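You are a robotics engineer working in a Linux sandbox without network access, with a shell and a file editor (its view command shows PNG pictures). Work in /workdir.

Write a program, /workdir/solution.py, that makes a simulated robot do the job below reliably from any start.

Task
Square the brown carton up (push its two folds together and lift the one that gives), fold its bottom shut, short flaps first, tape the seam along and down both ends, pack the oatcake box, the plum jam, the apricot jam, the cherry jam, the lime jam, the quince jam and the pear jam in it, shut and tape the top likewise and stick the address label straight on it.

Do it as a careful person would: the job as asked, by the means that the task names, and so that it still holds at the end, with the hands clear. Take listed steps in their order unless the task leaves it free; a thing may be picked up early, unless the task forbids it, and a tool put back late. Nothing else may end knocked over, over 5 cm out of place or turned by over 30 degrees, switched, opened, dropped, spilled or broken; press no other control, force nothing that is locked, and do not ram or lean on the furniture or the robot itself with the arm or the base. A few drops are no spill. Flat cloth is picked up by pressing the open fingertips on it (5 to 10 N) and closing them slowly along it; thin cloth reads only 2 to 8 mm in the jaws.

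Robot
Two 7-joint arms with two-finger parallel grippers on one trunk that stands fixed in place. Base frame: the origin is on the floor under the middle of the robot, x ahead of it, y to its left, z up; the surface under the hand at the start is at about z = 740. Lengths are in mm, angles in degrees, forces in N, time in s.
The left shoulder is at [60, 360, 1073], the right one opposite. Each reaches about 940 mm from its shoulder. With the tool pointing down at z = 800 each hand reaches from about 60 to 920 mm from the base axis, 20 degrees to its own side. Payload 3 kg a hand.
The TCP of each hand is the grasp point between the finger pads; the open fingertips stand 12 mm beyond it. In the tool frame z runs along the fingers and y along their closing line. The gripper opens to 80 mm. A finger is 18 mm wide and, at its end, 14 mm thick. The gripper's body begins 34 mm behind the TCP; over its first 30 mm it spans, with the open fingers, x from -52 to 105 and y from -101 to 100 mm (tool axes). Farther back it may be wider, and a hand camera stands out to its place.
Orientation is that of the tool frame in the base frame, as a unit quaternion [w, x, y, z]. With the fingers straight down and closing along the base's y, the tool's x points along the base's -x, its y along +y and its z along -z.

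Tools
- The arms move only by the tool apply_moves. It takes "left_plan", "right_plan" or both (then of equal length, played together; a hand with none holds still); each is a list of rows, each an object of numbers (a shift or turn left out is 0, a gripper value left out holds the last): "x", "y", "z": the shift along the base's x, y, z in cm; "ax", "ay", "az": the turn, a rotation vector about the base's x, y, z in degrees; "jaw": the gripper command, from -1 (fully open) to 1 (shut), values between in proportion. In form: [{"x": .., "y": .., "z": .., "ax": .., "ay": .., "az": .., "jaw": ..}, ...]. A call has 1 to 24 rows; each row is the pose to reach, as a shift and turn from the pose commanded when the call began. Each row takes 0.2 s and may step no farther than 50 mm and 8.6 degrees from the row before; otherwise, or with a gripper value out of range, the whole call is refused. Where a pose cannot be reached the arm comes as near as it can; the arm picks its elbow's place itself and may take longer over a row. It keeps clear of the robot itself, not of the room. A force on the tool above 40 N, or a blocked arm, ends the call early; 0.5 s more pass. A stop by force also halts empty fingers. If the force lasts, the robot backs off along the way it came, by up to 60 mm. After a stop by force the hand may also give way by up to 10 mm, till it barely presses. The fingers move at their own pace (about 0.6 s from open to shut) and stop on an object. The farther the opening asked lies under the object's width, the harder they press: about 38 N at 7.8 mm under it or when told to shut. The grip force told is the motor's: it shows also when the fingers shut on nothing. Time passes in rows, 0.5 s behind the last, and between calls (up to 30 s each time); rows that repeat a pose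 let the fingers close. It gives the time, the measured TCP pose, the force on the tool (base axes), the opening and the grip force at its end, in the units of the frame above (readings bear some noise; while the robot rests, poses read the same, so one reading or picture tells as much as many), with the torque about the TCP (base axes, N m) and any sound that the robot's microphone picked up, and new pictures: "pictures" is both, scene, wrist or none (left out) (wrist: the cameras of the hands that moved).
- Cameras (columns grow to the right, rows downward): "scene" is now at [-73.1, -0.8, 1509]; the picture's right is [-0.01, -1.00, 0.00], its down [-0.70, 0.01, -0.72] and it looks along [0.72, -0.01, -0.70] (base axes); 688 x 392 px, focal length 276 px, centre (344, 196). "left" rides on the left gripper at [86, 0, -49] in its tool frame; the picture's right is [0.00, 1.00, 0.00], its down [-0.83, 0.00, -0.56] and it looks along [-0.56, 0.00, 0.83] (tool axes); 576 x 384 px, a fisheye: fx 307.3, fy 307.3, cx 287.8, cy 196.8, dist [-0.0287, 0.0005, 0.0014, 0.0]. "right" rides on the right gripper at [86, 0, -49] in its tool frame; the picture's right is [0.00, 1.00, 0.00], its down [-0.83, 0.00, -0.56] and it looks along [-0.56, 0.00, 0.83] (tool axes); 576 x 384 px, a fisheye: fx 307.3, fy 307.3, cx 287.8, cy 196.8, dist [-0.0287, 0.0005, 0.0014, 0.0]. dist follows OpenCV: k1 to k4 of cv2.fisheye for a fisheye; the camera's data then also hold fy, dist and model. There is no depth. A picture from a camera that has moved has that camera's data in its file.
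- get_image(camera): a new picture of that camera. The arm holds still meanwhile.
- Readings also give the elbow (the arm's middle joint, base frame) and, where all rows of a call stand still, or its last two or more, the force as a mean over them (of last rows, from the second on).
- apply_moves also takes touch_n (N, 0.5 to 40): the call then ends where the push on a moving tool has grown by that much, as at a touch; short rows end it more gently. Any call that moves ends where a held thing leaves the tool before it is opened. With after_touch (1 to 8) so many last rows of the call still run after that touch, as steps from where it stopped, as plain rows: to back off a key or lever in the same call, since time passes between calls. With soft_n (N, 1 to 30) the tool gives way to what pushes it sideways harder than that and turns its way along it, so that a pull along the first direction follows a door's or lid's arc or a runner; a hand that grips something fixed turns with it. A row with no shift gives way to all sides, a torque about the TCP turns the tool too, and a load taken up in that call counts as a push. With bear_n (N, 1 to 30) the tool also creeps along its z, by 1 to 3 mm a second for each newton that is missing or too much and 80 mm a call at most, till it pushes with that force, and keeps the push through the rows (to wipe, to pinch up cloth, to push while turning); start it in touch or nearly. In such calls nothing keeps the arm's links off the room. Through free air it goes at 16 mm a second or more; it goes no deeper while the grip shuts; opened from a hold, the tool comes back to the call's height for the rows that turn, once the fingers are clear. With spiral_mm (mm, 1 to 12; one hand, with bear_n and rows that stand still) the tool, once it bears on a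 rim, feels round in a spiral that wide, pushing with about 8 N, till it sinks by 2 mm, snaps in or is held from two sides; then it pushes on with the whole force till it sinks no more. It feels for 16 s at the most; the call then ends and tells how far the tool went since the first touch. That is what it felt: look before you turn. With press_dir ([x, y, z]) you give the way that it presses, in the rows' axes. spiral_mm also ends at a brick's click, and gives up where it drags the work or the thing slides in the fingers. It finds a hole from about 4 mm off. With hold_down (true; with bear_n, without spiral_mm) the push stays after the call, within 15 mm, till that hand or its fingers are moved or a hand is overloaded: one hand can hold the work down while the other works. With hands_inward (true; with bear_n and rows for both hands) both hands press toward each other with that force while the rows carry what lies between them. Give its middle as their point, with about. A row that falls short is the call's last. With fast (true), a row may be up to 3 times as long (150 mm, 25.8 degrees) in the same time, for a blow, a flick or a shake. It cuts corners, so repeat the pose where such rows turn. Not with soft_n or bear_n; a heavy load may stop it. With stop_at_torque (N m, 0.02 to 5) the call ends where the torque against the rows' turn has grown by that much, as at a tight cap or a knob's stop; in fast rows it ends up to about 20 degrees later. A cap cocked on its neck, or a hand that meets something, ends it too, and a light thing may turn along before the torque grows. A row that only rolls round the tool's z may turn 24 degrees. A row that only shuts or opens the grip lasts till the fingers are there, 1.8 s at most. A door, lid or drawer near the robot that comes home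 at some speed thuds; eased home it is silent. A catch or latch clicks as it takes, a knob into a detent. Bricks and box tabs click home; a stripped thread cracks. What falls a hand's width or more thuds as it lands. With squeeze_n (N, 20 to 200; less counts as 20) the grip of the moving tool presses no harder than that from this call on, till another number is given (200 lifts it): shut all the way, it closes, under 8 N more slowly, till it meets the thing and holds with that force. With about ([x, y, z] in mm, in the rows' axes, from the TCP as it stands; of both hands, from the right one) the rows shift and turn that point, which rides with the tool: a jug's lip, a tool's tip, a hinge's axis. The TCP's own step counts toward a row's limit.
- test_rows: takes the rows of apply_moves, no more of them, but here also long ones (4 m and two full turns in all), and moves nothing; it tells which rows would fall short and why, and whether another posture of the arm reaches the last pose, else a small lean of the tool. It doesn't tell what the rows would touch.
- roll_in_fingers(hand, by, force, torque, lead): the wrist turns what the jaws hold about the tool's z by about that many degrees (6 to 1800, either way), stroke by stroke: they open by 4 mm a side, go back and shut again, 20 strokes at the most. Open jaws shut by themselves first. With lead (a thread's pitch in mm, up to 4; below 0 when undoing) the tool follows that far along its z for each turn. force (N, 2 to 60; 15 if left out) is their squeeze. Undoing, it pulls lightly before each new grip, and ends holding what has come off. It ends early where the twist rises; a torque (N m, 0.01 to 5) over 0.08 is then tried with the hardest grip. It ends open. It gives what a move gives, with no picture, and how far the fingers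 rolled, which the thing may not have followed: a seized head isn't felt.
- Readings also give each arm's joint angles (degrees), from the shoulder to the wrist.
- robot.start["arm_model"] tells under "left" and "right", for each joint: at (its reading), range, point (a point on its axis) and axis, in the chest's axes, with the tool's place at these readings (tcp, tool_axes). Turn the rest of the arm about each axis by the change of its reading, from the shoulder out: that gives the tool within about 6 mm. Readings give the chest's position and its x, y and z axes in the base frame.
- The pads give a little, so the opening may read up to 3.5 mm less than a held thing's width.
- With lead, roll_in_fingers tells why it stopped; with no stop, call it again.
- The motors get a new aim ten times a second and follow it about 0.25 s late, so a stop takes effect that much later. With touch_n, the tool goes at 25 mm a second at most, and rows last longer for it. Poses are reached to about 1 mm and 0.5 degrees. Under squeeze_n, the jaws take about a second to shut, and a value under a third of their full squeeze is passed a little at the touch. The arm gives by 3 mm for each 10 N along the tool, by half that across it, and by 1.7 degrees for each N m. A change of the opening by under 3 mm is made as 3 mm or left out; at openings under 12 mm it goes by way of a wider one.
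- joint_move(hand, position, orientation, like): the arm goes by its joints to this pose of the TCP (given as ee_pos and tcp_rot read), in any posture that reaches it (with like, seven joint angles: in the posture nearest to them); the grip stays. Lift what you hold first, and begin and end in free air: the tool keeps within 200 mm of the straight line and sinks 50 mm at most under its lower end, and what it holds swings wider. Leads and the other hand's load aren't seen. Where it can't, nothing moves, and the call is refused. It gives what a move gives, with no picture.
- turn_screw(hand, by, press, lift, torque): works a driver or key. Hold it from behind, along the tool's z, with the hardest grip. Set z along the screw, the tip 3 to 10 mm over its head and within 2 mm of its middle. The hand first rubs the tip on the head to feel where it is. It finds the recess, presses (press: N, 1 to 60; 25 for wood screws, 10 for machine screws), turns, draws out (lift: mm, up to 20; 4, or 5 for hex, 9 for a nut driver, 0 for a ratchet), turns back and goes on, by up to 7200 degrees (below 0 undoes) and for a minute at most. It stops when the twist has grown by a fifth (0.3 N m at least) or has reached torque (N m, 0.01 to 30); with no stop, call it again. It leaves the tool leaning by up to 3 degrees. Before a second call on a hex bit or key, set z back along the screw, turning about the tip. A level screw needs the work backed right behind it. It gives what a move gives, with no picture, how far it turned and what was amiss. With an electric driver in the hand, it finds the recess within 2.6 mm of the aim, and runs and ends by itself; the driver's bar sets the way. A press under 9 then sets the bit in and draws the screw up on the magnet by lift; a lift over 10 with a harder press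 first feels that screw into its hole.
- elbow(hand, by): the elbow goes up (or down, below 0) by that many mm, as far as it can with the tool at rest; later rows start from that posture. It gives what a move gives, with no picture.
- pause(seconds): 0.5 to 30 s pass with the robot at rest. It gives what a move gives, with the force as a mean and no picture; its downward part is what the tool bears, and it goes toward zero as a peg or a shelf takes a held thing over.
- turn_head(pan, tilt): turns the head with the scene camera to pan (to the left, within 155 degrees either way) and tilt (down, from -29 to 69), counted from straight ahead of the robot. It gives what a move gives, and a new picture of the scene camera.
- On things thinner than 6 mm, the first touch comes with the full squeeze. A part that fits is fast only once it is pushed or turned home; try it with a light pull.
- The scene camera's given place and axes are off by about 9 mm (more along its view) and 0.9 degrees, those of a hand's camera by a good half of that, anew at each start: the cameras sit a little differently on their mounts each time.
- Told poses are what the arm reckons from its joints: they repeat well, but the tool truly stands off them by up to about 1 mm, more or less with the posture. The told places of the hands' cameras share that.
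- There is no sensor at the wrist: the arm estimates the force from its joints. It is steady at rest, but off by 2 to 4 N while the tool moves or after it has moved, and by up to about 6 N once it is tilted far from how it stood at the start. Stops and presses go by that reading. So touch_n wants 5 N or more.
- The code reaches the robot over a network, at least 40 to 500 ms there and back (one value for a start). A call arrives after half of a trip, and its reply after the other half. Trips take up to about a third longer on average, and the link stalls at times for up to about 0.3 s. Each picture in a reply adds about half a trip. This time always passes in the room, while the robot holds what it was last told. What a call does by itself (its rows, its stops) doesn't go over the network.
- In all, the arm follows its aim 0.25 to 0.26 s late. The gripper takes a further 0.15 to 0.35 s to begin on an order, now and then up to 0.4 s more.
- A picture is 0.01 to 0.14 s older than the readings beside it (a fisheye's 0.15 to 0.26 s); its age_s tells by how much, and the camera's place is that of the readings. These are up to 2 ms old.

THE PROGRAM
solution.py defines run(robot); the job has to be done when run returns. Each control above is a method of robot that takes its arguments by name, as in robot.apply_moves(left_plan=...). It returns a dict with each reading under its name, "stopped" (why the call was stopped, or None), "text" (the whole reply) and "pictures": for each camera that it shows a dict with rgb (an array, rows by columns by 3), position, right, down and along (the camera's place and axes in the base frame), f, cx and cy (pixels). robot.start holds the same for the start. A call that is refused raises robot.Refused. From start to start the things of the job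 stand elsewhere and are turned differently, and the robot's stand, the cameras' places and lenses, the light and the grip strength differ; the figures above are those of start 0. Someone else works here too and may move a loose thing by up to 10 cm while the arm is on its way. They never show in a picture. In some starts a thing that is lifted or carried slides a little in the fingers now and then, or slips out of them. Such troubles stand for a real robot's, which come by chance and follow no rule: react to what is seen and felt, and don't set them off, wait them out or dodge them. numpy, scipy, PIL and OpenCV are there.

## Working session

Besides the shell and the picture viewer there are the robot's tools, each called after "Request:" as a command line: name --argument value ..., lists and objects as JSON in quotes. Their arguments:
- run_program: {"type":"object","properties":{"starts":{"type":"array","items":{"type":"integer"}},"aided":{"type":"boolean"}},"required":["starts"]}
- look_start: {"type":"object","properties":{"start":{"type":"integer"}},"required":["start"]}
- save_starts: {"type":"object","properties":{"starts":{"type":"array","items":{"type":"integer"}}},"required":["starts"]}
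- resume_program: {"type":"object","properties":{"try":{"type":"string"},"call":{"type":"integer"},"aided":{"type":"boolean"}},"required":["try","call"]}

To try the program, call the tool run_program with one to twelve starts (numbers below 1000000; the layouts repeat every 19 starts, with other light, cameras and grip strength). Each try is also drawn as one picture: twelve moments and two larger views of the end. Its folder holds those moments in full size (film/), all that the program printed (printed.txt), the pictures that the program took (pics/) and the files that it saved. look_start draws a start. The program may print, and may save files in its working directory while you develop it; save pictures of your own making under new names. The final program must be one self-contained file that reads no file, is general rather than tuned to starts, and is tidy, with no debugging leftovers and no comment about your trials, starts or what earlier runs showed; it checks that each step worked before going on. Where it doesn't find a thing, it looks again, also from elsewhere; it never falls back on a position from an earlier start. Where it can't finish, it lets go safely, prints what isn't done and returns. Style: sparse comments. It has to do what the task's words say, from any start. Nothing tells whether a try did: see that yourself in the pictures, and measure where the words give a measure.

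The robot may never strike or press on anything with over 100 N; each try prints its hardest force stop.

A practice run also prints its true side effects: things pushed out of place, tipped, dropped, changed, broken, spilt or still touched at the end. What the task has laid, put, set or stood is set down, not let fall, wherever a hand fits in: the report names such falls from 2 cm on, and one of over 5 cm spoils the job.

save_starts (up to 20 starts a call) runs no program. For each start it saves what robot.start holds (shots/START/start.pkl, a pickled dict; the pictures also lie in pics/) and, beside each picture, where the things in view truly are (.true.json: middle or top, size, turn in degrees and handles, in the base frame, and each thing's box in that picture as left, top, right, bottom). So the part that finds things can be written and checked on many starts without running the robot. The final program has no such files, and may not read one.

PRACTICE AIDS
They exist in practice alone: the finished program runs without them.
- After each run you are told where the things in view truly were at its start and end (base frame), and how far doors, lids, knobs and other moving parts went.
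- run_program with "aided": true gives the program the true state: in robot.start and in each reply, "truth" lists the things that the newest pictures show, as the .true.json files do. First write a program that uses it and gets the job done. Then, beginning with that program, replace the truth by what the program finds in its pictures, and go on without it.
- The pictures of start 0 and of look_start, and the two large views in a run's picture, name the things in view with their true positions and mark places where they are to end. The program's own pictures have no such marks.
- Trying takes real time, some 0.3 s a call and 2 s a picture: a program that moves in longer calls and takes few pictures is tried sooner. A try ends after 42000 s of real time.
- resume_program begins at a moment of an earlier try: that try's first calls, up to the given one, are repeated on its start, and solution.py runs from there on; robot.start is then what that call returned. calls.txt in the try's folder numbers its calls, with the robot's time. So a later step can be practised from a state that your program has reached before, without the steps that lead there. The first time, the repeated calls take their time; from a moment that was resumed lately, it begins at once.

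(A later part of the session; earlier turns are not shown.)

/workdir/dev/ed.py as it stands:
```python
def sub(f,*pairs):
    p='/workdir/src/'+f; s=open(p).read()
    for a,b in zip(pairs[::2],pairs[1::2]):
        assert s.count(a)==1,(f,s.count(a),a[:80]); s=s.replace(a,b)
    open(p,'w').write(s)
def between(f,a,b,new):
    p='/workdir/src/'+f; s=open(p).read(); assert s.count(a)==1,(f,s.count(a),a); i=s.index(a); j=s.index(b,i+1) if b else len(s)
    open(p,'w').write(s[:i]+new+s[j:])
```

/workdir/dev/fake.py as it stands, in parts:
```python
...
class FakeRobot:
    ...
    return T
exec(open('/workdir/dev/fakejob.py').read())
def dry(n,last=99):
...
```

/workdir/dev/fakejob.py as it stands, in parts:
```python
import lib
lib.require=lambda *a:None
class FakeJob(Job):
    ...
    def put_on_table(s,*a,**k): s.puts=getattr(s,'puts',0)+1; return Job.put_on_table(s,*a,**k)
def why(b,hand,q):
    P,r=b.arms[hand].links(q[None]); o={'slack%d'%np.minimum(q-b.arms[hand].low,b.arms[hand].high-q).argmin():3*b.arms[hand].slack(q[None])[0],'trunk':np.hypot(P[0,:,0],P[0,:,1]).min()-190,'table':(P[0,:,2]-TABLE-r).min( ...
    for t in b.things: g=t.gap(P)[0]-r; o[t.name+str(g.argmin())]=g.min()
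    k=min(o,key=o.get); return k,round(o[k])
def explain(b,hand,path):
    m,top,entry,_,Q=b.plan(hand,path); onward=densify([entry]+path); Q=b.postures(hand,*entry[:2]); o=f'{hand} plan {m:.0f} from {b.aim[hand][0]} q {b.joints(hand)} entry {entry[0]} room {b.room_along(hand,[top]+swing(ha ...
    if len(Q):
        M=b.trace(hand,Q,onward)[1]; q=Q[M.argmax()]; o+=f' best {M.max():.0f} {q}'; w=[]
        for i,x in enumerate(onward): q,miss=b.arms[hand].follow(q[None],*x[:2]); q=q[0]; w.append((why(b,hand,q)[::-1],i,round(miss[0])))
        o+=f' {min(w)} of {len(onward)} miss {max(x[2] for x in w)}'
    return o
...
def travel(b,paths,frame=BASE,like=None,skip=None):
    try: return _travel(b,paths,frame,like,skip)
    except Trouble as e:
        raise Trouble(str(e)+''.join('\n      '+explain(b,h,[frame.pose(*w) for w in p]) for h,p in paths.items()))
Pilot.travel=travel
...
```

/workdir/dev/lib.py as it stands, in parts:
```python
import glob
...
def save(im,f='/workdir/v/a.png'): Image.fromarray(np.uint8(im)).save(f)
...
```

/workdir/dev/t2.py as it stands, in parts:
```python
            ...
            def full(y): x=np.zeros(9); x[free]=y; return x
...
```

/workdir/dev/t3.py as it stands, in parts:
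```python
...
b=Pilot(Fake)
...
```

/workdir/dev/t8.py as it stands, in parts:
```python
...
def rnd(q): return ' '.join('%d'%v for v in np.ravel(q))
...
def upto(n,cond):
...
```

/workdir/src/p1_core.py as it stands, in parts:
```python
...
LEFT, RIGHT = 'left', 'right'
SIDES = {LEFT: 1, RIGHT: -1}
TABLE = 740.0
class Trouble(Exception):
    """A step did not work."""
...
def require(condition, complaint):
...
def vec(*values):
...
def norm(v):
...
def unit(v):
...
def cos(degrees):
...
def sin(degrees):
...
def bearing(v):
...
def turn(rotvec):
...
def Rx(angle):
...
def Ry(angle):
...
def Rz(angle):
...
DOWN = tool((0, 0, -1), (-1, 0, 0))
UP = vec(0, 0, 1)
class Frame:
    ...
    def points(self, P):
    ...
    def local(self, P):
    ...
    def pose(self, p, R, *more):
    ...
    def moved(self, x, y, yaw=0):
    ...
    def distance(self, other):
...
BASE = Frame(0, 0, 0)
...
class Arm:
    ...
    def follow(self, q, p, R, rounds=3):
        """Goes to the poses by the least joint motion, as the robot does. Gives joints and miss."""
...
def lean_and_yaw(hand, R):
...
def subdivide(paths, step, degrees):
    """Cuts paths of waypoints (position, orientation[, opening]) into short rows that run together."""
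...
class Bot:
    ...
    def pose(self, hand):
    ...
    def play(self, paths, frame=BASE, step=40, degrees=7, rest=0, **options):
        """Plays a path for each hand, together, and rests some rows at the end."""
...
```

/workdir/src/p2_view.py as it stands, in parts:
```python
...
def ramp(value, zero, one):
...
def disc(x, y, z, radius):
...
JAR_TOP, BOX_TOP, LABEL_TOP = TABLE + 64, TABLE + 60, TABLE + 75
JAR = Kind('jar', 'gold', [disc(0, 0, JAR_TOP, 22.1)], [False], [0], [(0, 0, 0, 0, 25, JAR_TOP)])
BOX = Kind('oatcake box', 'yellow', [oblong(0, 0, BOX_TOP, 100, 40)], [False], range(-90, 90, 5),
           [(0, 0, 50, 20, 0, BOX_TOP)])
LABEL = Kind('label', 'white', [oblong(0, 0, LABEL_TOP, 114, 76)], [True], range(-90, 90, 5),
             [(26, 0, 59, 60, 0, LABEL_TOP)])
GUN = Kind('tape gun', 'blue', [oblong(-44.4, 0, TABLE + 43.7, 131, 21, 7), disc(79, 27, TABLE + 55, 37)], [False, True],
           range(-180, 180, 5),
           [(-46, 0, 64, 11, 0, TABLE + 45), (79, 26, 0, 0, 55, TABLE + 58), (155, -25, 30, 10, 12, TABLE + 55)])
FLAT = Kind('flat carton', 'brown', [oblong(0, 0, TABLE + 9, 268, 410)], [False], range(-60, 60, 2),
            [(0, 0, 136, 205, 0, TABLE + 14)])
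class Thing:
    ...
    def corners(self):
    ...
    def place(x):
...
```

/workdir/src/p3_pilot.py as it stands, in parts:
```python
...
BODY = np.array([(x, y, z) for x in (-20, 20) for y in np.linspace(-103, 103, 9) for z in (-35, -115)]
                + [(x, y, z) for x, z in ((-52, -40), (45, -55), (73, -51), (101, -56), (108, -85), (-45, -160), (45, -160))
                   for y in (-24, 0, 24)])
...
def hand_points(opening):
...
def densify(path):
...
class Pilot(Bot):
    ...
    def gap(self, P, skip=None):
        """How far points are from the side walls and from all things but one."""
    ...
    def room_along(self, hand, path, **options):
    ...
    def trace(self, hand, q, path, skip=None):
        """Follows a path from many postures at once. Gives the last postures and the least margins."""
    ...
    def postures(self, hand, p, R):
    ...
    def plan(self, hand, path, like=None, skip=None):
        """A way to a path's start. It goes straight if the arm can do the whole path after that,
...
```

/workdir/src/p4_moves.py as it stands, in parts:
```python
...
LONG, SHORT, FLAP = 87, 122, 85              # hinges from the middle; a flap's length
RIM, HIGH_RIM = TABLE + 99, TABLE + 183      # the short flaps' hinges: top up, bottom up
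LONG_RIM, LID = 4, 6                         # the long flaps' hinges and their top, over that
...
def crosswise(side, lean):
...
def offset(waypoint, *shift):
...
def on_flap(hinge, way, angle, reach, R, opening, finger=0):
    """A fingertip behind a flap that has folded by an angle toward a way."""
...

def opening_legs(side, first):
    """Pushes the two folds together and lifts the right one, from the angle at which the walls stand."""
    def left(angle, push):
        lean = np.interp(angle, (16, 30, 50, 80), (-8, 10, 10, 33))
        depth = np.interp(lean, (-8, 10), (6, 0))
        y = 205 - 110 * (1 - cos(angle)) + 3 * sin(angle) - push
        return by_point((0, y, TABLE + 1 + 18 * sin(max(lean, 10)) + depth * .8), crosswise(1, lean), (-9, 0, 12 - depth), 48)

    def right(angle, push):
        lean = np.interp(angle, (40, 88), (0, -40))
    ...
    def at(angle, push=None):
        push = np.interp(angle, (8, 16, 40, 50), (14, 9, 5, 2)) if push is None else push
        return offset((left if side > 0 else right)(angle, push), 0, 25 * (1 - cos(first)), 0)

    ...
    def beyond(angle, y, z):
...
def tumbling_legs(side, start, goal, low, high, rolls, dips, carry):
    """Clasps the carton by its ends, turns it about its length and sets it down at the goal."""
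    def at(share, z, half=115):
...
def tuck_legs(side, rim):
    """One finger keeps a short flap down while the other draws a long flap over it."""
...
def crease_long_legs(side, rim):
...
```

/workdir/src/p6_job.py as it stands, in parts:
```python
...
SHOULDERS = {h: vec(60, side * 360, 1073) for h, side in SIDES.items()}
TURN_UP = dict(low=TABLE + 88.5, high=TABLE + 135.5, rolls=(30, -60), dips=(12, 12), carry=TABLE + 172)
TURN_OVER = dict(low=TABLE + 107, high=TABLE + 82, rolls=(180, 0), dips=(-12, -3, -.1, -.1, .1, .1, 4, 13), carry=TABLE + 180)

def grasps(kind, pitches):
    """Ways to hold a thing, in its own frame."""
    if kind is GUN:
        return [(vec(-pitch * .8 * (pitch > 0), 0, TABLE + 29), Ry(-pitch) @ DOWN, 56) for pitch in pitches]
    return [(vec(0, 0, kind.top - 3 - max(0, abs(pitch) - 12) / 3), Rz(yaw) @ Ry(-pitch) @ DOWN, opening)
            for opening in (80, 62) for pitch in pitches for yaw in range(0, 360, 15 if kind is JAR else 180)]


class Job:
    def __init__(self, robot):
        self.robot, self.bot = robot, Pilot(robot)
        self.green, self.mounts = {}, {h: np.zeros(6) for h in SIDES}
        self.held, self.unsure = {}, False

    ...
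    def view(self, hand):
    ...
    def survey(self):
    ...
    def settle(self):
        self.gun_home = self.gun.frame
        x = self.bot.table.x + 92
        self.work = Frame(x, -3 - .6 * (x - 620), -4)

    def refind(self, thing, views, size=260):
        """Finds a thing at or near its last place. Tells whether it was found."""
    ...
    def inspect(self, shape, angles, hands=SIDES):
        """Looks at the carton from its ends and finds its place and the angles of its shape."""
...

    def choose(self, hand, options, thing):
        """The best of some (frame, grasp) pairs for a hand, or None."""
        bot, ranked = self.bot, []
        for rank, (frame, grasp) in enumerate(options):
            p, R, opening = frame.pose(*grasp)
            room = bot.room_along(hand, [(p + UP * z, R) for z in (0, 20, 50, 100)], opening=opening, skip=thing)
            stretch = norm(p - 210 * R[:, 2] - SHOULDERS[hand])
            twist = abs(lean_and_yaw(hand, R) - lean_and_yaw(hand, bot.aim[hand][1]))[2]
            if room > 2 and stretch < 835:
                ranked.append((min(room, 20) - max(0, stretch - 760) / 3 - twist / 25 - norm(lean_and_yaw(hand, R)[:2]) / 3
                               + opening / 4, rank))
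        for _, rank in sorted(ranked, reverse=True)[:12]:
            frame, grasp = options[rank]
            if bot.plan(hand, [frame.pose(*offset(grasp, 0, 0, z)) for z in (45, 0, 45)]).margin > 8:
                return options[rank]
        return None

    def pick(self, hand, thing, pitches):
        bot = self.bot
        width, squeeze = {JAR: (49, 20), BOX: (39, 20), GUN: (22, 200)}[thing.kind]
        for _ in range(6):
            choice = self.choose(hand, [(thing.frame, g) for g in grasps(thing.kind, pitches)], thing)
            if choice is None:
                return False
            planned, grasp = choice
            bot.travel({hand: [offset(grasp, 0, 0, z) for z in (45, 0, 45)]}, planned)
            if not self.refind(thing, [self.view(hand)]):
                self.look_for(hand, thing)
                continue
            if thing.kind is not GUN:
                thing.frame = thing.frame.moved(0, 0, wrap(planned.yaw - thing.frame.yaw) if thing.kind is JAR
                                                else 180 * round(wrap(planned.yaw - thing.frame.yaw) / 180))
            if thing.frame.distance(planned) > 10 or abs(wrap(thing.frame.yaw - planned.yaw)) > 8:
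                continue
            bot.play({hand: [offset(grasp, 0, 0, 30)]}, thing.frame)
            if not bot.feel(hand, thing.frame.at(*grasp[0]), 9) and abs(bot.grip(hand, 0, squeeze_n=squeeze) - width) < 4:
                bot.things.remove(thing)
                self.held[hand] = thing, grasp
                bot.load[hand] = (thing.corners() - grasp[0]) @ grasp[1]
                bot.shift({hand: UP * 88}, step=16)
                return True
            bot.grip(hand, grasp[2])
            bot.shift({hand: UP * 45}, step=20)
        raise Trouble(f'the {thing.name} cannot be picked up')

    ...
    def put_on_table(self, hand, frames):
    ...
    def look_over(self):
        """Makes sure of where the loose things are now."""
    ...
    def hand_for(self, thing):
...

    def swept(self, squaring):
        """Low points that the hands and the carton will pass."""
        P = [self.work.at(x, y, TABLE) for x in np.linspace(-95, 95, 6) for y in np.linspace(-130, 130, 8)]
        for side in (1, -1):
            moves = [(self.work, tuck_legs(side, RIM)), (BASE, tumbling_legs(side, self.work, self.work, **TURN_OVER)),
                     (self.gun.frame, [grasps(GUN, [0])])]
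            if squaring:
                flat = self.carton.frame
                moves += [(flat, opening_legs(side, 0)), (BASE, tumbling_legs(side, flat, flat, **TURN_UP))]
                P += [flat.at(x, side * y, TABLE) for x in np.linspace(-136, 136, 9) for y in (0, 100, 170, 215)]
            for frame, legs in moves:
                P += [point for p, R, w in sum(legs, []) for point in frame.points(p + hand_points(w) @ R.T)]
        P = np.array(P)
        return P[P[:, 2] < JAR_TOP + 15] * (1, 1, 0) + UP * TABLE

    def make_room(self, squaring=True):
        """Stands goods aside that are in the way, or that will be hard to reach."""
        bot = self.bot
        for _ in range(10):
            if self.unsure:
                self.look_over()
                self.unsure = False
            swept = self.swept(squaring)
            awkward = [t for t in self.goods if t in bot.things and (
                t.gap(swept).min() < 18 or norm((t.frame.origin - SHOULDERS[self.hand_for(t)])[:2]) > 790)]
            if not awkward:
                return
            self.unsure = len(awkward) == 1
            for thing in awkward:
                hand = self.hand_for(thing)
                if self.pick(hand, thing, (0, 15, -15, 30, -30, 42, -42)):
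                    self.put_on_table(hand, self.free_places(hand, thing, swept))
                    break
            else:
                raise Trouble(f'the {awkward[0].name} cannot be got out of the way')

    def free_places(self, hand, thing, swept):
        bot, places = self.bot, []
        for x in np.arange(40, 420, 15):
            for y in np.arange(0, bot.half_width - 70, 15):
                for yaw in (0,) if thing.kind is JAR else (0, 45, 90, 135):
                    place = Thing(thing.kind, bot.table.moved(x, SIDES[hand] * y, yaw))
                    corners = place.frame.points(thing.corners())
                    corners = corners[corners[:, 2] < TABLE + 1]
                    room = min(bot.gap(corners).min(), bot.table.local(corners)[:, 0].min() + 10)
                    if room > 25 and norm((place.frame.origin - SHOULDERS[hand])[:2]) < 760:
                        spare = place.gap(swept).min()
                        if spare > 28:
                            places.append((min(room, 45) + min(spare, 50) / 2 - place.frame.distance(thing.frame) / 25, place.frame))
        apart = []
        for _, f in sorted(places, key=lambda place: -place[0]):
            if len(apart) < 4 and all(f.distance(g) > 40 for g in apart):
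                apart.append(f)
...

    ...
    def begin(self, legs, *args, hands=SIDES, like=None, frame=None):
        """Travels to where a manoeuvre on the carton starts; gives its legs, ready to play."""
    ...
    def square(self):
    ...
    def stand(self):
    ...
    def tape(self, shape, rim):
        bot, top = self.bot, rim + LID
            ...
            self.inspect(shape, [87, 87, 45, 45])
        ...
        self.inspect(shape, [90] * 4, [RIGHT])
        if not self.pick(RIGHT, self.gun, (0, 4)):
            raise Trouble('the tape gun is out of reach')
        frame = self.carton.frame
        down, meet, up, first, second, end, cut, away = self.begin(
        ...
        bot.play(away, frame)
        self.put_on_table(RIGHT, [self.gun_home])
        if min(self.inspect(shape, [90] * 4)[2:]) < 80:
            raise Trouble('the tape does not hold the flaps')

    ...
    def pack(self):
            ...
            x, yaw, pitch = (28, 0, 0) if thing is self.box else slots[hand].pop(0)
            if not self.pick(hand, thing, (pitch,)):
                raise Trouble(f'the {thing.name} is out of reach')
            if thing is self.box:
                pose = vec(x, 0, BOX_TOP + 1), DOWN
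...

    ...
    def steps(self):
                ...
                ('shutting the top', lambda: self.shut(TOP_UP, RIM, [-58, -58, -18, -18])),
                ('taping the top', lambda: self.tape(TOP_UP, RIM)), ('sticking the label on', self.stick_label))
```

```bash
cd /workdir/dev; python3 - <<'P'
from ed import *
between('p4_moves.py','    beside = at(first, -14)','def clasp','''    def beyond(angle, y, z):
        return offset(lift[-1], 0, 170 * (cos(102) - cos(angle)) + y, 170 * (sin(angle) - sin(102)) + z)

    beside = at(first, -14)
    lift = [at(a) for a in (5, 8, 12, 16, 22, 30, 40, 50, 60, 70, 80, 88) if a > first]
    lift += [offset(lift[-1], 0, y * (side < 0), z * (side < 0)) for y, z in ((12, -1), (26, -4))]
    legs = [offset(beside, 0, 0, 110), offset(beside, 0, 0, 50)], [offset(beside, 0, 0, 20), beside, at(first)], lift
    if side > 0:
        clear = [offset(lift[-1], 0, y, z) for y, z in ((45, 4), (90, 60), (90, 150))]
        return *legs, clear, clear[-1:], clear[-1:], clear[-1:]
    return (*legs, [offset(lift[-1], 0, 0, -10)], [beyond(a, 0, -12) for a in range(105, 121, 5)],
            [beyond(a, 0, -12) for a in range(125, 141, 5)],
            [beyond(a, -12, 8) for a in range(130, 94, -5)] + [beyond(95, -72, 68)])


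''')
between('p6_job.py','    def square(self):','    def tumble','''    def square(self):
        angle = 0
        for _ in range(4):
            self.open_out(angle)
            angle = self.inspect(lying, [85])[0]
            if abs(angle - 90) < 14:
                return
            angle = 0 if angle < 6 else min(angle, 80)
        raise Trouble('the carton does not stay square')

    def open_out(self, angle):
        """Opens the carton well past square, since its creases spring back."""
        bot = self.bot
        for _ in range(3):
            planned = self.carton.frame
            down, meet, lift, let_go, over, to_stop, back = self.begin(opening_legs, angle)
            bot.play(down, planned, step=20)
            if angle or self.refind(self.carton, [self.view(h) for h in SIDES]) and self.carton.frame.distance(planned) < 12:
                break
            self.look_over()
            self.make_room()
        frame = self.carton.frame
        bot.play(meet, frame, step=8)
        bot.play(lift, frame, step=5, degrees=4, rest=2)
        bot.play({RIGHT: let_go[RIGHT]}, frame, step=3)
        bot.play({LEFT: let_go[LEFT]}, frame, step=25)
        bot.play(over, frame, step=6, rest=1)
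        try:
            bot.play({RIGHT: to_stop[RIGHT]}, frame, step=5, touch_n=10)
        except Stopped:
            pass
        bot.play(back, frame, step=10)
        self.carton.frame = frame.moved(0, 25 * (1 - cos(angle)) - 47)

''')
P
export OMP_NUM_THREADS=1; time python3 fake.py 2>&1 | grep -vE "^ +hands [0-9]+ (shut|spread)" | cut -c1-250
```

```text
0: t=945 calls=339 jm=11 moved=6 hands 6 shut:314
1: t=914 calls=326 jm=7 moved=5 near lime jam -1 right stand:293>tumble:283
    near lime jam -3 right stand:293>tumble:284
2: t=1004 calls=362 jm=10 moved=7 hands 6 shut:314
3: t=945 calls=345 jm=8 moved=7 hands 6 shut:314
4: t=955 calls=344 jm=13 moved=6 links -3 right square:248>open_out:273
    miss 10 right square:248>open_out:273
    miss 19 right square:248>open_out:276
    links -7 right square:248>open_out:276
5: t=42 calls=15 jm=2 moved=1 FAIL making room make_room:213>put_on_table:27>put_on_table:162 no place for the quince jam
    miss 20 right 
    miss 139 right make_room:212>pick:120
6: t=928 calls=337 jm=9 moved=6 hands 6 shut:314
7: t=969 calls=354 jm=12 moved=7 hands 6 shut:314
    links -2 left tape:344
    links -31 left tape:347>inspect:87
8: t=462 calls=155 jm=6 moved=4 FAIL packing pack:368 the oatcake box is out of reach
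    CHOOSE oatcake box room-11 stretch664 left plan 36 from [ 630.2  250.7 1033.8] q [-47.1  12.9  57.1 115.9   3.8  55.8 -86.9] entry [715. 450. 842.] room 26 n=62 best 37 [ -47.    48.4   45.5   98.8  -42.9   51.7 -169.1] ((37, 'oatcake box6'), 2, 
    CHOOSE oatcake box room-11 stretch664 left plan 36 from [ 630.2  250.7 1033.8] q [-47.1  12.9  57.1 115.9   3.8  55.8 -86.9] entry [715. 450. 842.] room 26 n=113 best 37 [-147.8  -49.1  133.3   98.7   44.1   52.3  -39.2] ((37, 'oatcake box6'), 2,
    links -17 right square:248>open_out:271
    miss 9 right square:248>open_out:271
    miss 26 right square:248>open_out:273
    miss 47 right square:248>open_out:276
    links -4 right square:248>open_out:276
9: t=931 calls=335 jm=8 moved=6 hands 6 shut:314
10: t=943 calls=342 jm=12 moved=6 hands 6 shut:314
11: t=353 calls=126 jm=7 moved=5 FAIL taping the bottom <lambda>:403>tape:327 the tape gun is out of reach
    CHOOSE tape gun room35 stretch842 right plan -668 from [ 639.6 -274.6 1037. ] q [ 11.1   7.4  -6.4 115.3  17.7  56.5 -90.9] entry [ 909.5 -327.1  854. ] room 48 n=0
    CHOOSE tape gun room40 stretch858 right plan -1059 from [ 639.6 -274.6 1037. ] q [ 11.1   7.4  -6.4 115.3  17.7  56.5 -90.9] entry [ 912.5 -325.9  854. ] room 47 n=0
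    links -2 right square:248>open_out:271
    miss 9 right square:248>open_out:271
    miss 31 right square:248>open_out:273
    miss 54 right square:248>open_out:276
    links -15 right square:248>open_out:276
    links -16 left shut:314
12: t=917 calls=332 jm=5 moved=6 hands 6 shut:314
13: t=79 calls=37 jm=1 moved=3 FAIL making room make_room:216 the cherry jam cannot be got out of the way
14: t=937 calls=333 jm=12 moved=5 hands 6 shut:314
15: t=945 calls=346 jm=9 moved=7 links -15 left shut:314
16: t=82 calls=37 jm=1 moved=3 FAIL making room make_room:216 the cherry jam cannot be got out of the way
17: t=930 calls=332 jm=6 moved=6 hands 6 shut:314
18: t=943 calls=341 jm=10 moved=6 hands 6 shut:314
real	2m41.089s
user	4m52.446s
sys	0m0.607s
```

```bash
cd /workdir/dev; cat > t9.py <<'P'
from t8 import *
job=upto(8,lambda l,a:l is opening_legs); b=job.bot; h=RIGHT; F=job.carton.frame; print(F.x,F.y,F.yaw)
path=[F.pose(*w) for w in sum(opening_legs(-1,0),[])]
w=b.plan(h,path,None,job.carton); print(w.margin,len(w.arc),[rnd(q) for q in w.postures[:2]])
Q=b.postures(h,*w.entry[:2]); M=b.trace(h,Q,densify([w.entry]+path),job.carton)[1]
for k in np.argsort(-M)[:30:6]: print(rnd(Q[k]),round(M[k]))
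for q0 in (Q[M.argmax()],):
  for step in (50,8):
    q=q0[None]; rows=[r[0] for r in subdivide([[w.entry]+path],step,step/5)]
    for i,x in enumerate(rows):
        q,m=b.arms[h].follow(q,*x[:2])
        if i%(len(rows)//8)==0: print(step,i,x[0],rnd(q),m)
P
OMP_NUM_THREADS=1 python3 t9.py; python3 -c "
from t3 import *
print(b.arms[RIGHT].low,b.arms[RIGHT].high)"
```

```text
720.0 85.0 0.0
-1012.869420952653 0 ['-6 44 30 91 -26 52 -57', '-4 43 28 91 -24 51 -58']
-6 44 30 91 -26 52 -57 -1013
-8 45 33 90 -28 52 -55 -1013
-9 45 34 90 -30 53 -55 -1014
-1 42 23 91 -20 50 -60 -1015
4 40 16 91 -13 49 -63 -1017
50 0 [ 720.  -143.5  866. ] -6 44 30 91 -26 52 -57 [0.]
50 5 [ 720.  -115.5  756. ] 0 56 25 84 -30 45 -53 [0.]
50 10 [ 720.  -118.6  812.4] -2 50 27 87 -28 48 -54 [0.]
50 15 [720.  -91.  906.6] 14 49 20 69 -37 79 -47 [0.]
50 20 [720.  -47.9 901.9] 29 68 14 37 -44 100 -50 [0.]
50 25 [720.   14.2 872.9] 36 71 3 34 -33 99 -49 [31.2]
50 30 [720.   14.  883.9] 40 79 -7 19 -23 103 -54 [32.4]
50 35 [720.  -51.3 917.9] 38 69 -12 32 -21 100 -57 [4.1]
8 0 [ 720.  -143.5  866. ] -6 44 30 91 -26 52 -57 [0.]
8 15 [ 720.  -143.5  756. ] -3 55 25 87 -30 43 -54 [0.]
8 30 [ 720.  -118.6  812.4] -2 50 27 87 -28 48 -54 [0.]
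8 45 [ 720.  -104.2  886.7] 5 46 25 80 -32 65 -49 [0.]
8 60 [720.  -81.6 913.7] 20 54 17 60 -41 89 -47 [0.]
8 75 [720.  -25.1 893.4] 33 71 7 32 -38 101 -51 [9.4]
8 90 [720.   32.8 860.5] 43 82 -19 17 -11 102 -54 [42.8]
8 105 [720.  -58.5 919.5] 47 65 -30 46 -6 92 -61 [0.]
[-164.  -99. -164.    6. -164.  -33. -209.] [164.  99. 164. 174. 164. 179. 119.]
```

```bash
cd /workdir/dev; python3 - <<'P'
from ed import *
sub('p4_moves.py','''def opening_legs(side, first):
    """Pushes the two folds together and lifts the right one, from the angle at which the walls stand."""''','''def opening_legs(side, first, drift):
    """Pushes the two folds together and lifts the right one, from the angle at which the walls stand.
    On the way the carton slides to the right by drift."""''',
"0, 25 * (1 - cos(first)), 0)","0, 25 * (1 - cos(first)) - drift * ramp(angle, 30, 88), 0)")
sub('p6_job.py',"self.begin(opening_legs, angle)","self.begin(opening_legs, angle, drift)",
"            planned = self.carton.frame\n            down,","            planned, drift = self.carton.frame, 0 if angle else self.drift()\n            down,",
"25 * (1 - cos(angle)) - 47)","25 * (1 - cos(angle)) - 47 - drift)",
"""                moves += [(flat, opening_legs(side, 0)), (BASE, tumbling_legs(side, flat, flat, **TURN_UP))]
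""","""                moves += [(flat, opening_legs(side, 0, self.drift())),
                          (BASE, tumbling_legs(side, flat.moved(0, -47 - self.drift()), self.work, **TURN_UP))]
""","""    def swept(self""","""    def drift(self):
        return np.clip(self.carton.frame.y + 20, 0, 110)

    def swept(self""")
s=open('fakejob.py').read().replace("lib.require=lambda *a:None","""def _req(c,m):
    if not c and any(k in m for k in ('safe way','out of reach','no place','no room')): raise Trouble(m)
lib.require=_req"""); open('fakejob.py','w').write(s)
P
cat > t9.py <<'P'
from t8 import *
for n in (13,16,5):
  r=FakeRobot(n); job=FakeJob(r); r.job=job; job.n=n
  try: job.survey()
  except Trouble as e: print(str(e)[:50]); continue
  b=job.bot; print(n,[(t.name[:5],round(t.frame.x),round(t.frame.y),round(t.frame.yaw)) for t in b.things],b.table.x,b.table.y,b.table.yaw)
  t=job.goods[3]
  for pitch in (20,30,42,50,60):
    o=[]
    for g in grasps(JAR,[pitch])[:24]:
        p,R,op=t.frame.pose(*g); st=norm(p-210*R[:,2]-SHOULDERS[LEFT]); room=b.room_along(LEFT,[(p+UP*z,R) for z in (0,20,50,100)],opening=op,skip=t)
        if st<840: o.append((round(bearing(R[:,2])),round(st),round(room)))
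    print(pitch,o)
P
OMP_NUM_THREADS=1 python3 t9.py
```

```text
13 [('oatca', 619, 498, 0), ('label', 877, 376, -8), ('tape ', 797, -305, 13), ('flat ', 697, 95, 23), ('plum ', 716, 401, 0), ('apric', 744, 552, 0), ('cherr', 951, 234, 0), ('lime ', 592, -159, 0), ('quinc', 584, -284, 0), ('pear ', 756, -166, 0)] 490.0 75.0 0.0
20 [(0, 832, 9), (15, 838, 9), (-30, 837, 6), (-15, 832, 9)]
30 [(0, 802, 0), (15, 810, 0), (30, 825, 11), (-45, 824, 0), (-30, 809, 0), (-15, 802, 0)]
42 [(0, 771, 0), (15, 783, 0), (30, 804, 13), (45, 833, 22), (-60, 830, 0), (-45, 802, 0), (-30, 782, 0), (-15, 771, 0)]
50 [(0, 756, 0), (15, 769, 0), (30, 794, 11), (45, 827, 19), (-60, 824, 0), (-45, 792, 0), (-30, 768, 0), (-15, 755, 0)]
60 [(0, 743, 0), (15, 758, 0), (30, 786, 5), (45, 824, 25), (-60, 821, 0), (-45, 784, 0), (-30, 757, 0), (-15, 743, 0)]
16 [('oatca', 676, 333, -54), ('label', 845, 295, 0), ('tape ', 795, -395, 10), ('flat ', 720, -15, 0), ('plum ', 680, 443, 0), ('apric', 567, 257, 0), ('cherr', 910, 162, 0), ('lime ', 558, -276, 0), ('quinc', 556, -380, 0), ('pear ', 618, -466, 0)] 519.9999999999999 -19.999999999999922 -1.6431300764452317e-14
20 [(0, 807, 9), (15, 814, 9), (30, 825, 9), (-60, 829, 1), (-45, 816, 1), (-30, 808, 1), (-15, 805, 9)]
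30 [(0, 777, 0), (15, 788, 0), (30, 805, 1), (45, 828, 20), (-75, 834, 0), (-60, 810, 0), (-45, 791, 0), (-30, 779, 0), (-15, 774, 0)]
42 [(0, 747, 0), (15, 762, 0), (30, 786, 3), (45, 817, 11), (-75, 826, 0), (-60, 794, 0), (-45, 767, 0), (-30, 750, 0), (-15, 743, 0)]
50 [(0, 732, 0), (15, 750, 0), (30, 778, 0), (45, 813, 0), (-75, 823, 0), (-60, 786, 0), (-45, 756, 0), (-30, 736, 0), (-15, 728, 0)]
60 [(0, 720, 0), (15, 740, 0), (30, 772, 0), (45, 813, 0), (-75, 824, 0), (-60, 782, 0), (-45, 747, 0), (-30, 724, 0), (-15, 715, 0)]
no safe way for the arm
      left plan 20 from [ 
```

```bash
cd /workdir/dev; cat > t9.py <<'P'
from t8 import *
for n in (13,16):
  r=FakeRobot(n); job=FakeJob(r); r.job=job; job.n=n
  job.survey(); b=job.bot
  t=job.goods[3]
  for pitch in (20,30,42,-20,-30,-42,-52):
    o=[]
    for g in grasps(JAR,[pitch])[:24]:
        p,R,op=t.frame.pose(*g); st=norm(p-210*R[:,2]-SHOULDERS[LEFT]); room=b.room_along(LEFT,[(p+UP*z,R) for z in (0,20,50,100)],opening=op,skip=t)
        if st<840 and room>2:
            path=[t.frame.pose(*offset(g,0,0,z)) for z in (45,0,45)]; Q=b.postures(LEFT,*path[0][:2])
            o.append((round(bearing(R[:,2])),round(st),round(room),round(b.trace(LEFT,Q,densify(path))[1].max()) if len(Q) else None,round(b.plan(LEFT,path).margin)))
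    print(pitch,o)
P
OMP_NUM_THREADS=1 python3 t9.py
```

```text
20 [(0, 832, 9, None, -722), (15, 838, 9, None, -843), (-30, 837, 6, None, -888), (-15, 832, 9, None, -754)]
30 [(30, 825, 11, None, -641)]
42 [(30, 804, 13, None, -339), (45, 833, 22, None, -769)]
-20 [(-30, 837, 13, None, -788), (-15, 832, 9, None, -754), (0, 832, 9, None, -809), (15, 838, 9, None, -788)]
-30 [(-45, 824, 12, None, -738), (-30, 809, 5, None, -454), (30, 825, 11, None, -662)]
-42 [(-60, 830, 4, None, -783), (-45, 802, 10, None, -677), (30, 804, 13, None, -357), (45, 833, 22, None, -814)]
-52 [(-60, 823, 5, None, -668), (-45, 790, 9, None, -276), (30, 792, 10, None, -215), (45, 826, 23, None, -803)]
20 [(0, 807, 9, None, -195), (15, 814, 9, None, -304), (30, 825, 9, None, -491), (-15, 805, 9, None, -146)]
30 [(45, 828, 20, None, -525)]
42 [(30, 786, 3, 14, 14), (45, 817, 11, None, -354)]
-20 [(-60, 829, 8, None, -720), (-45, 816, 12, None, -566), (-30, 808, 9, None, -281), (-15, 805, 9, None, -190), (0, 807, 9, None, -215), (15, 814, 9, None, -349), (30, 825, 9, None, -502)]
-30 [(-75, 834, 4, None, -669), (-60, 810, 5, None, -309), (-45, 791, 10, -20, -21), (45, 828, 20, None, -556)]
-42 [(-75, 826, 4, None, -562), (-60, 794, 4, -12, -12), (-45, 767, 8, -3, -4), (30, 786, 3, 14, 14), (45, 817, 17, None, -423)]
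-52 [(-75, 823, 5, None, -492), (-60, 785, 6, -25, -25), (-45, 754, 6, -22, -22), (30, 776, 4, 10, 10), (45, 813, 15, None, -342)]
```

```bash
cd /workdir/dev; python3 - <<'P'
from ed import *
between('p6_job.py','    def choose(','    def pick(','''    def choose(self, hand, options, thing):
        """The best of some (frame, grasp) pairs for a hand, or None."""
        bot, ranked = self.bot, []
        for rank, (frame, grasp) in enumerate(options):
            p, R, opening = frame.pose(*grasp)
            room = min(bot.room_along(hand, [(p + UP * z, R) for z in (0, 20, 50, 100)], opening=opening, skip=thing),
                       (p + BODY @ R.T)[:, 2].min() - TABLE - 10)
            twist = abs(lean_and_yaw(hand, R) - lean_and_yaw(hand, bot.aim[hand][1]))[2]
            if room > 2 and stretch(hand, p, R) < 716:
                ranked.append((min(room, 20) - max(0, stretch(hand, p, R) - 670) / 3 - twist / 25
                               - norm(lean_and_yaw(hand, R)[:2]) / 3 + opening / 4, rank))
        for _, rank in sorted(ranked, reverse=True)[:16]:
            frame, grasp = options[rank]
            if bot.plan(hand, [frame.pose(*offset(grasp, 0, 0, z)) for z in (45, 0, 45)]).margin > 5:
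                return options[rank]
        return None

''')
sub('p6_job.py','''def grasps(''','''def stretch(hand, p, R):
    """How far the wrist must at least be from the shoulder; 719 is a straight arm."""
    x, y, z = (p - SHOULDERS[hand]) @ R
    return np.hypot(np.hypot(x, y) - 88, z - 210)


def footprint(frame, path):
    """The places on the table over which a hand comes lower than the goods' tops."""
    P = np.concatenate([frame.points(p + hand_points(w) @ R.T) for p, R, w in path])
    return P[P[:, 2] < JAR_TOP + 15] * (1, 1, 0) + UP * TABLE


def grasps(''')
between('p6_job.py','    def swept(','    def free_places','''    def swept(self, squaring):
        """The places on the table that the hands and the carton will pass."""
        P = [[self.work.at(x, y, TABLE) for x in np.linspace(-95, 95, 6) for y in np.linspace(-130, 130, 8)],
             footprint(self.gun.frame, grasps(GUN, [0]))]
        if self.gun_spot() is not self.gun.frame:
            P += [footprint(self.gun_spot(), grasps(GUN, [0, 22])), footprint(self.gun.frame, grasps(GUN, [22])),
                  self.gun_spot().points(self.gun.corners()[::2])]
        for side in (1, -1):
            moves = [(self.work, tuck_legs(side, RIM)), (BASE, tumbling_legs(side, self.work, self.work, **TURN_OVER))]
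            if squaring:
                flat = self.carton.frame
                moves += [(flat, opening_legs(side, 0, self.drift())),
                          (BASE, tumbling_legs(side, flat.moved(0, -47 - self.drift()), self.work, **TURN_UP))]
                P += [[flat.at(x, side * y, TABLE) for x in np.linspace(-136, 136, 9) for y in (0, 100, 170, 215)]]
            P += [footprint(frame, sum(legs, [])) for frame, legs in moves]
        return np.concatenate(P)

    def gun_spot(self):
        """Where the tape gun has to lie for a grasp straight from above."""
        for back in 0, 90, 120, 150, 180:
            frame = self.gun.frame.moved(-back, 0) if back else self.gun.frame
            if stretch(RIGHT, *frame.pose(*grasps(GUN, [4])[0])[:2]) < (690 if back else 706):
                break
        return frame

    def loose(self):
        return [t for t in self.goods if t in self.bot.things]

    def stand_aside(self, thing, keep_free):
        hand = self.hand_for(thing)
        if self.box in self.loose() and thing is not self.box:
            keep_free = np.r_[keep_free, footprint(self.box.frame, grasps(BOX, [0]))]
        if not self.pick(hand, thing, (0, 15, -15, 30, -30, 42, -42, -52, -60)):
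            return False
        self.put_on_table(hand, self.free_places(hand, thing, keep_free))
        return True

    def make_room(self, squaring=True):
        """Stands goods aside that are in the way, or that will be hard to reach."""
        moved = False
        for _ in range(14):
            swept = self.swept(squaring)
            awkward = [t for t in self.loose()
                       if t.gap(swept).min() < 18 or norm((t.frame.origin - SHOULDERS[self.hand_for(t)])[:2]) > 790]
            if awkward:
                moved = any(self.stand_aside(thing, swept) for thing in awkward)
                require(moved, f'the {awkward[0].name} is out of reach')
            elif moved:
                self.look_over()
                moved = False
            else:
                return

    def fetch(self, hand, thing, pitch):
        """Picks a thing up as it has to be held for packing; first moves it or a neighbour if need be."""
        for _ in range(4):
            if self.pick(hand, thing, (pitch,)):
                return
            ring = thing.frame.points(disc(0, 0, TABLE, 60)[0])
            near = sorted(self.loose(), key=lambda t: t.frame.distance(thing.frame))
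            if not any(self.stand_aside(t, np.r_[self.swept(False), ring]) for t in near[:3]):
                break
        raise Trouble(f'the {thing.name} is out of reach')

    def take_gun(self):
        for _ in range(3):
            self.make_room(False)
            far = self.gun_spot() is not self.gun.frame
            if self.pick(RIGHT, self.gun, (18, 24, 30) if far else (0, 4)):
                self.gun_home = self.gun_home or self.gun.frame
                if not far:
                    return
                self.put_on_table(RIGHT, [self.gun_spot()])
        raise Trouble('the tape gun is out of reach')

    def return_gun(self):
        if self.gun.frame.distance(self.gun_home) > 25:
            require(self.pick(RIGHT, self.gun, (24,)), 'the tape gun is out of reach')
            self.put_on_table(RIGHT, [self.gun_home])

''')
sub('p6_job.py',"self.held, self.unsure = {}, False","self.held, self.gun_home = {}, None","        self.gun_home = self.gun.frame\n        x =","        x =",
"""        if not self.pick(RIGHT, self.gun, (0, 4)):
            raise Trouble('the tape gun is out of reach')
""","""        self.take_gun()
""","""        self.put_on_table(RIGHT, [self.gun_home])
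        if min""","""        self.put_on_table(RIGHT, [self.gun.frame])
        if min""",
"""            if not self.pick(hand, thing, (pitch,)):
                raise Trouble(f'the {thing.name} is out of reach')
""","""            self.fetch(hand, thing, pitch)
""","""('sticking the label on', self.stick_label))""","""('sticking the label on', self.stick_label),
                ('putting the tape gun back', self.return_gun))""")
P
export OMP_NUM_THREADS=1; time python3 fake.py 1 4 7 8 11 13 15 16 2>&1 | grep -vE "^ +hands [0-9]+ (shut|spread)" | cut -c1-250
```

```text
1: t=958 calls=341 jm=8 moved=6 hands 6 shut:372
4: t=944 calls=341 jm=12 moved=6 hands 6 shut:372
7: t=973 calls=354 jm=11 moved=7 hands 6 shut:372
    links -2 left tape:401
    links -31 left tape:404>inspect:98
8: t=981 calls=355 jm=13 moved=7 CHOOSE oatcake box room-11 stretch664 left plan 36 from [ 630.2  250.7 1033.8] q [-47.1  12.9  57.1 115.9   3.8  55.8 -86.9] entry [715. 450. 842.] room 26 n=62 best 37 [ -47.    48.4   45.5   98.8  -42.9   51.7 -169.
    CHOOSE oatcake box room-11 stretch664 left plan 36 from [ 630.2  250.7 1033.8] q [-47.1  12.9  57.1 115.9   3.8  55.8 -86.9] entry [715. 450. 842.] room 26 n=113 best 37 [-147.8  -49.1  133.3   98.7   44.1   52.3  -39.2] ((37, 'oatcake box6'), 2,
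11: t=88 calls=42 jm=1 moved=4 FAIL making room make_room:241><genexpr>:241>stand_aside:230>put_on_table:29>put_on_table:173 no place for the quince jam
13: t=96 calls=41 jm=1 moved=3 FAIL making room make_room:242>_req:3 the cherry jam is out of reach
15: t=293 calls=108 jm=5 moved=5 FAIL shutting the bottom <lambda>:458>shut:370>begin:300>travel:45 no safe way for the arm
      left plan -30 from [ 674.2  224.3 1112.1] q [ 16.5  12.2  -8.7  97.6  16.8  70.2 -91.7] entry [ 795.2   77.2 1109.6] room 93 n=108 best -30 [ 17.9  48.2  -7.5  44.7  33.4  83.7 -83.6] ((-30, 'flat carton6'), 24, 0) of 31 miss 2
      right plan -30 from [ 639.3 -274.4 1112.1] q [-27.4   4.4  32.8 108.9  12.5  65.6 -85.7] entry [ 518.3 -127.3 1109.6] room 93 n=77 best -30 [ 155.2   17.  -138.7  130.1   44.1   60.4  -91.6] ((-30, 'flat carton6'), 24, 0) of 31 miss 0
16: t=933 calls=339 jm=9 moved=6 near label 3 left make_room:241><genexpr>:241>stand_aside:228>pick:141
real	1m4.794s
user	1m54.583s
sys	0m0.431s
```

```bash
cd /workdir/dev; python3 - <<'P'
s=open('fakejob.py').read()
s=s.replace("def explain(b,hand,path):\n    m,top,entry,_,Q=b.plan(hand,path)","def explain(b,hand,path,skip=None):\n    m,top,entry,_,Q=b.plan(hand,path,None,skip)").replace("M=b.trace(hand,Q,onward)[1]","M=b.trace(hand,Q,onward,skip)[1]").replace("why(b,hand,q)[::-1]","why(b,hand,q,skip)[::-1]").replace("def why(b,hand,q):","def why(b,hand,q,skip):").replace("    for t in b.things: g=","    for t in [t for t in b.things if t is not skip]: g=").replace("[frame.pose(*w) for w in p]) for h,p","[frame.pose(*w) for w in p],skip) for h,p")
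s+='''
def plot(job,P=None,f='/workdir/v/a.png'):
    xs,ys=np.arange(1100,300,-2),np.arange(760,-660,-2); G=np.dstack([*np.meshgrid(xs,ys,indexing='ij'),np.full((len(xs),len(ys)),TABLE)])
    im=np.full(G.shape,255,np.uint8); L=job.bot.table.local(G); im[(L[...,0]>0)&(abs(L[...,1])<job.bot.half_width)]=(200,230,200)
    for t in job.bot.things: im[t.gap(G)<=0]={JAR:(200,150,0),BOX:(255,255,0),GUN:(0,0,255),LABEL:(0,0,0),FLAT:(170,120,80)}[t.kind]
    for h in SIDES: im[abs(np.linalg.norm((G-SHOULDERS[h])[...,:2],axis=2)-760)<1.5]=(0,150,0)
    for p in [] if P is None else P: cv2.circle(im,(int((760-p[1])/2),int((1100-p[0])/2)),1,(255,0,0),-1)
    return im
'''
open('fakejob.py','w').write(s)
P
cat > t9.py <<'P'
from t8 import *
ims=[]
for n in (11,13):
  r=FakeRobot(n); job=FakeJob(r); r.job=job; job.n=n
  job.survey()
  try: job.make_room()
  except Trouble as e: print(e)
  ims.append(plot(job,job.swept(True)))
save(np.hstack(ims))
P
export OMP_NUM_THREADS=1; python3 t9.py;  python3 fake.py 15 | cut -c1-300
```

```text
no place for the quince jam
the cherry jam is out of reach
15: t=293 calls=108 jm=5 moved=5 FAIL shutting the bottom <lambda>:458>shut:370>begin:300>travel:45 no safe way for the arm
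      left plan -16 from [ 674.2  224.3 1112.1] q [ 16.5  12.2  -8.7  97.6  16.8  70.2 -91.7] entry [ 795.2   77.2 1109.6] room 93 n=108 best -16 [ -0.2  50.7  32.3  46.1   2.5  79.7 -74.4] ((-11, 'slack3'), 3, 1) of 31 miss 1
      right plan 61 from [ 639.3 -274.4 1112.1] q [-27.4   4.4  32.8 108.9  12.5  65.6 -85.7] entry [ 518.3 -127.3 1109.6] room 93 n=77 best 93 [  9.8 -12.9   9.6 131.1  34.6  54.9 -85.2] ((93, 'trunk'), 4, 0) of 31 miss 0
```

View /workdir/v/a.png

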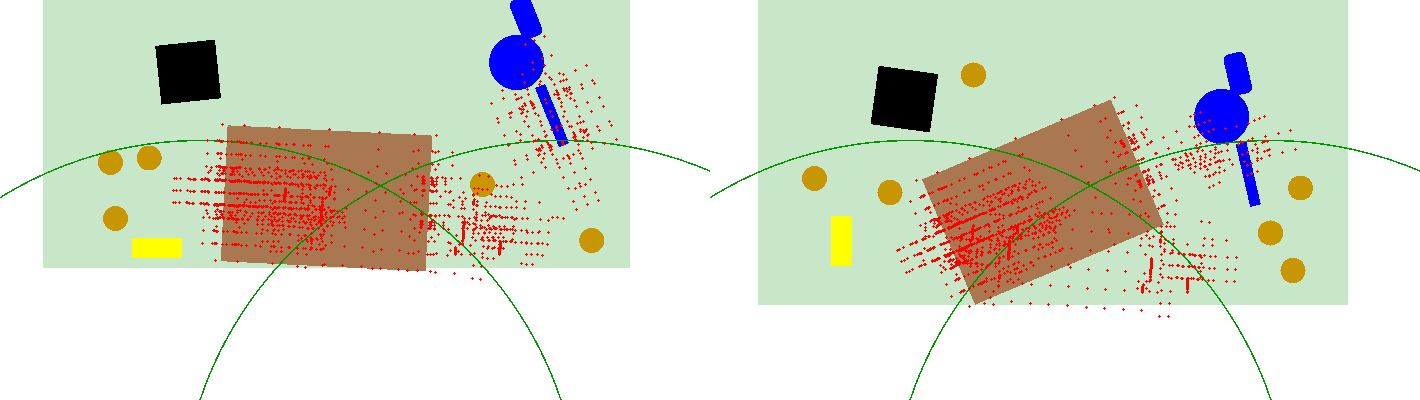

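```bash
cd /workdir/dev; python3 - <<'P'
from ed import *
between('p6_job.py','    def free_places','    # ---- the steps','''    def free_places(self, hand, thing, keep_free):
        """Some good places for a thing on one hand's side, in all its turns."""
        bot, places = self.bot, []
        foot = thing.corners()[::2]
        for x in np.arange(35, 420, 12):
            for y in np.arange(-100, bot.half_width - 55, 12):
                for yaw in (0,) if thing.kind is JAR else (0, 45, 90, 135):
                    frame = bot.table.moved(x, SIDES[hand] * y, yaw)
                    reach = norm((frame.origin - SHOULDERS[hand])[:2])
                    if reach > 780 or (frame.y > self.work.y) != (hand == LEFT):
                        continue
                    spare = Thing(thing.kind, frame).gap(keep_free).min()
                    if spare > 22:
                        room = min(bot.gap(frame.points(foot)).min(), bot.table.local(frame.points(foot))[:, 0].min() + 10)
                        if room > 14:
                            places.append((min(room, 40) + min(spare, 40) / 2 - max(0, reach - 750) / 2
                                           - frame.distance(thing.frame) / 25, frame))
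        apart = []
        for _, f in sorted(places, key=lambda place: -place[0]):
            if len(apart) < 6 and all(f.distance(g) > 30 for g in apart):
                apart.append(f)
        return [f.moved(0, 0, yaw) for f in apart for yaw in range(0, 360, 30 if thing.kind is JAR else 180)]

''')
between('p4_moves.py','def crease_long_legs','def hold_legs','''def crease_long_legs(side, rim):
    end = -side
    R, hinge = crosswise(side, 28), vec(end * LONG, side * 6, rim + LONG_RIM)
    fold = [on_flap(hinge, vec(-end, 0, 0), a, 62, R, 50, -end * np.sign(R[0, 1])) for a in range(5, 91, 5)]
    return ([offset(fold[0], 0, side * 90, 80), offset(fold[0], end * 4, side * 20, 45), offset(fold[0], end * 4, 0, 0)],
            fold, [offset(fold[-1], end * 8, 0, 22), offset(fold[-1], end * 28, 0, 50)],
            [offset(fold[-1], end * 30, side * 20, 80), offset(fold[-1], end * 30, side * 150, 130)])


''')
P
cat > t9.py <<'P'
from t8 import *
for n in (13,):
  r=FakeRobot(n); job=FakeJob(r); r.job=job; job.n=n
  job.survey(); b=job.bot
  t=job.goods[3]
  for pitch in (42,52,-42,-52,-60,-70):
    o=[]
    for yaw in range(0,360,5):
        g=grasps(JAR,[pitch])[0]; p,R,op=t.frame.moved(0,0,yaw).pose(*g); st=stretch(LEFT,p,R); room=b.room_along(LEFT,[(p+UP*z,R) for z in (0,20,50,100)],opening=op,skip=t)
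        if st<719 and room>1:
            path=[t.frame.moved(0,0,yaw).pose(*offset(g,0,0,z)) for z in (45,0,45)]; Q=b.postures(LEFT,*path[0][:2])
            o.append((round(bearing(R[:,2])),round(st),round(room),round((p+BODY@R.T)[:,2].min()),round(b.trace(LEFT,Q,densify(path))[1].max()) if len(Q) else None,round(b.plan(LEFT,path).margin)))
    print(pitch,o)
P
export OMP_NUM_THREADS=1; python3 t9.py;  python3 fake.py 15 11 | cut -c1-300
```

```text
42 []
52 []
-42 []
-52 []
-60 [(-35, 718, 6, 760, -51, -29)]
-70 []
15: t=969 calls=348 jm=10 moved=7 hands 9 shut:376
    hands 9 spread:417
    hands 5 spread:418
11: t=112 calls=54 jm=2 moved=5 FAIL making room make_room:241><genexpr>:241>stand_aside:230>put_on_table:29>put_on_table:173 no place for the pear jam
```

```bash
cd /workdir/dev; python3 - <<'P'
from ed import *
sub('p6_job.py',"""        if self.gun_spot() is not self.gun.frame:
            P +=""","""        if self.gun_spot() is not self.gun.frame and not squaring:
            P +=""",
"def grasps(kind, pitches):","def grasps(kind, pitches, cants=(0,)):",
"""    return [(vec(0, 0, kind.top - 3 - max(0, abs(pitch) - 12) / 3), Rz(yaw) @ Ry(-pitch) @ DOWN, opening)
            for opening in (80, 62) for pitch in pitches for yaw in range(0, 360, 15 if kind is JAR else 180)]""",
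"""    return [(vec(0, 0, kind.top - 3 - max(0, abs(pitch) - 12) / 6), Rz(yaw) @ Rx(cant) @ Ry(-pitch) @ DOWN, opening)
            for opening in (80, 64) for pitch in pitches for cant in cants for yaw in range(0, 360, 10 if kind is JAR else 180)]""",
"def pick(self, hand, thing, pitches):","def pick(self, hand, thing, pitches, cants=(0,)):","grasps(thing.kind, pitches)]","grasps(thing.kind, pitches, cants)]",
"""                self.held[hand] = thing, grasp
""","""                closing = grasp[1][:, 1]
                grasp = grasp[0], turn(np.degrees(np.cross(closing, unit(closing * (1, 1, 0))))) @ grasp[1], grasp[2]
                self.held[hand] = thing, grasp
""","""        if not self.pick(hand, thing, (0, 15, -15, 30, -30, 42, -42, -52, -60)):
""","""        if not (self.pick(hand, thing, (0, 15, -15, 30, -30, 42, -42, -52))
                or self.pick(hand, thing, (0, 30, -30, 42, -42, -50), (-14, 14))):
""","< width) < 4" if False else "- width) < 4:","- width) < 6:")
P
export OMP_NUM_THREADS=1; python3 fake.py 13 11 | cut -c1-300
```

```text
13: t=172 calls=68 jm=5 moved=4 FAIL squaring the carton square:314>inspect:98>travel:45 no safe way for the arm
      left plan 49 from [660.2 181.7 906. ] q [-52.6  50.7  65.  121.9 -38.5  22.1 -36.3] entry [ 660.5  180.9 1030. ] room 141 n=117 best 185 [-28.6  16.1  45.6 112.5  -0.6  47.4 -51.6] ((185, 'slack3'), 0, 0) of 2 miss 0
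      right plan -500 from [ 827.8 -213.6  983. ] q [ 32.5  50.5 -22.4  64.4 -25.   66.  -84.6] entry [ 855.7 -279.5 1030. ] room 126 n=0
11: t=1060 calls=394 jm=11 moved=11 hands 9 shut:379
    hands 9 spread:420
    hands 5 spread:421
    links -7 right pack:437>put:156
```

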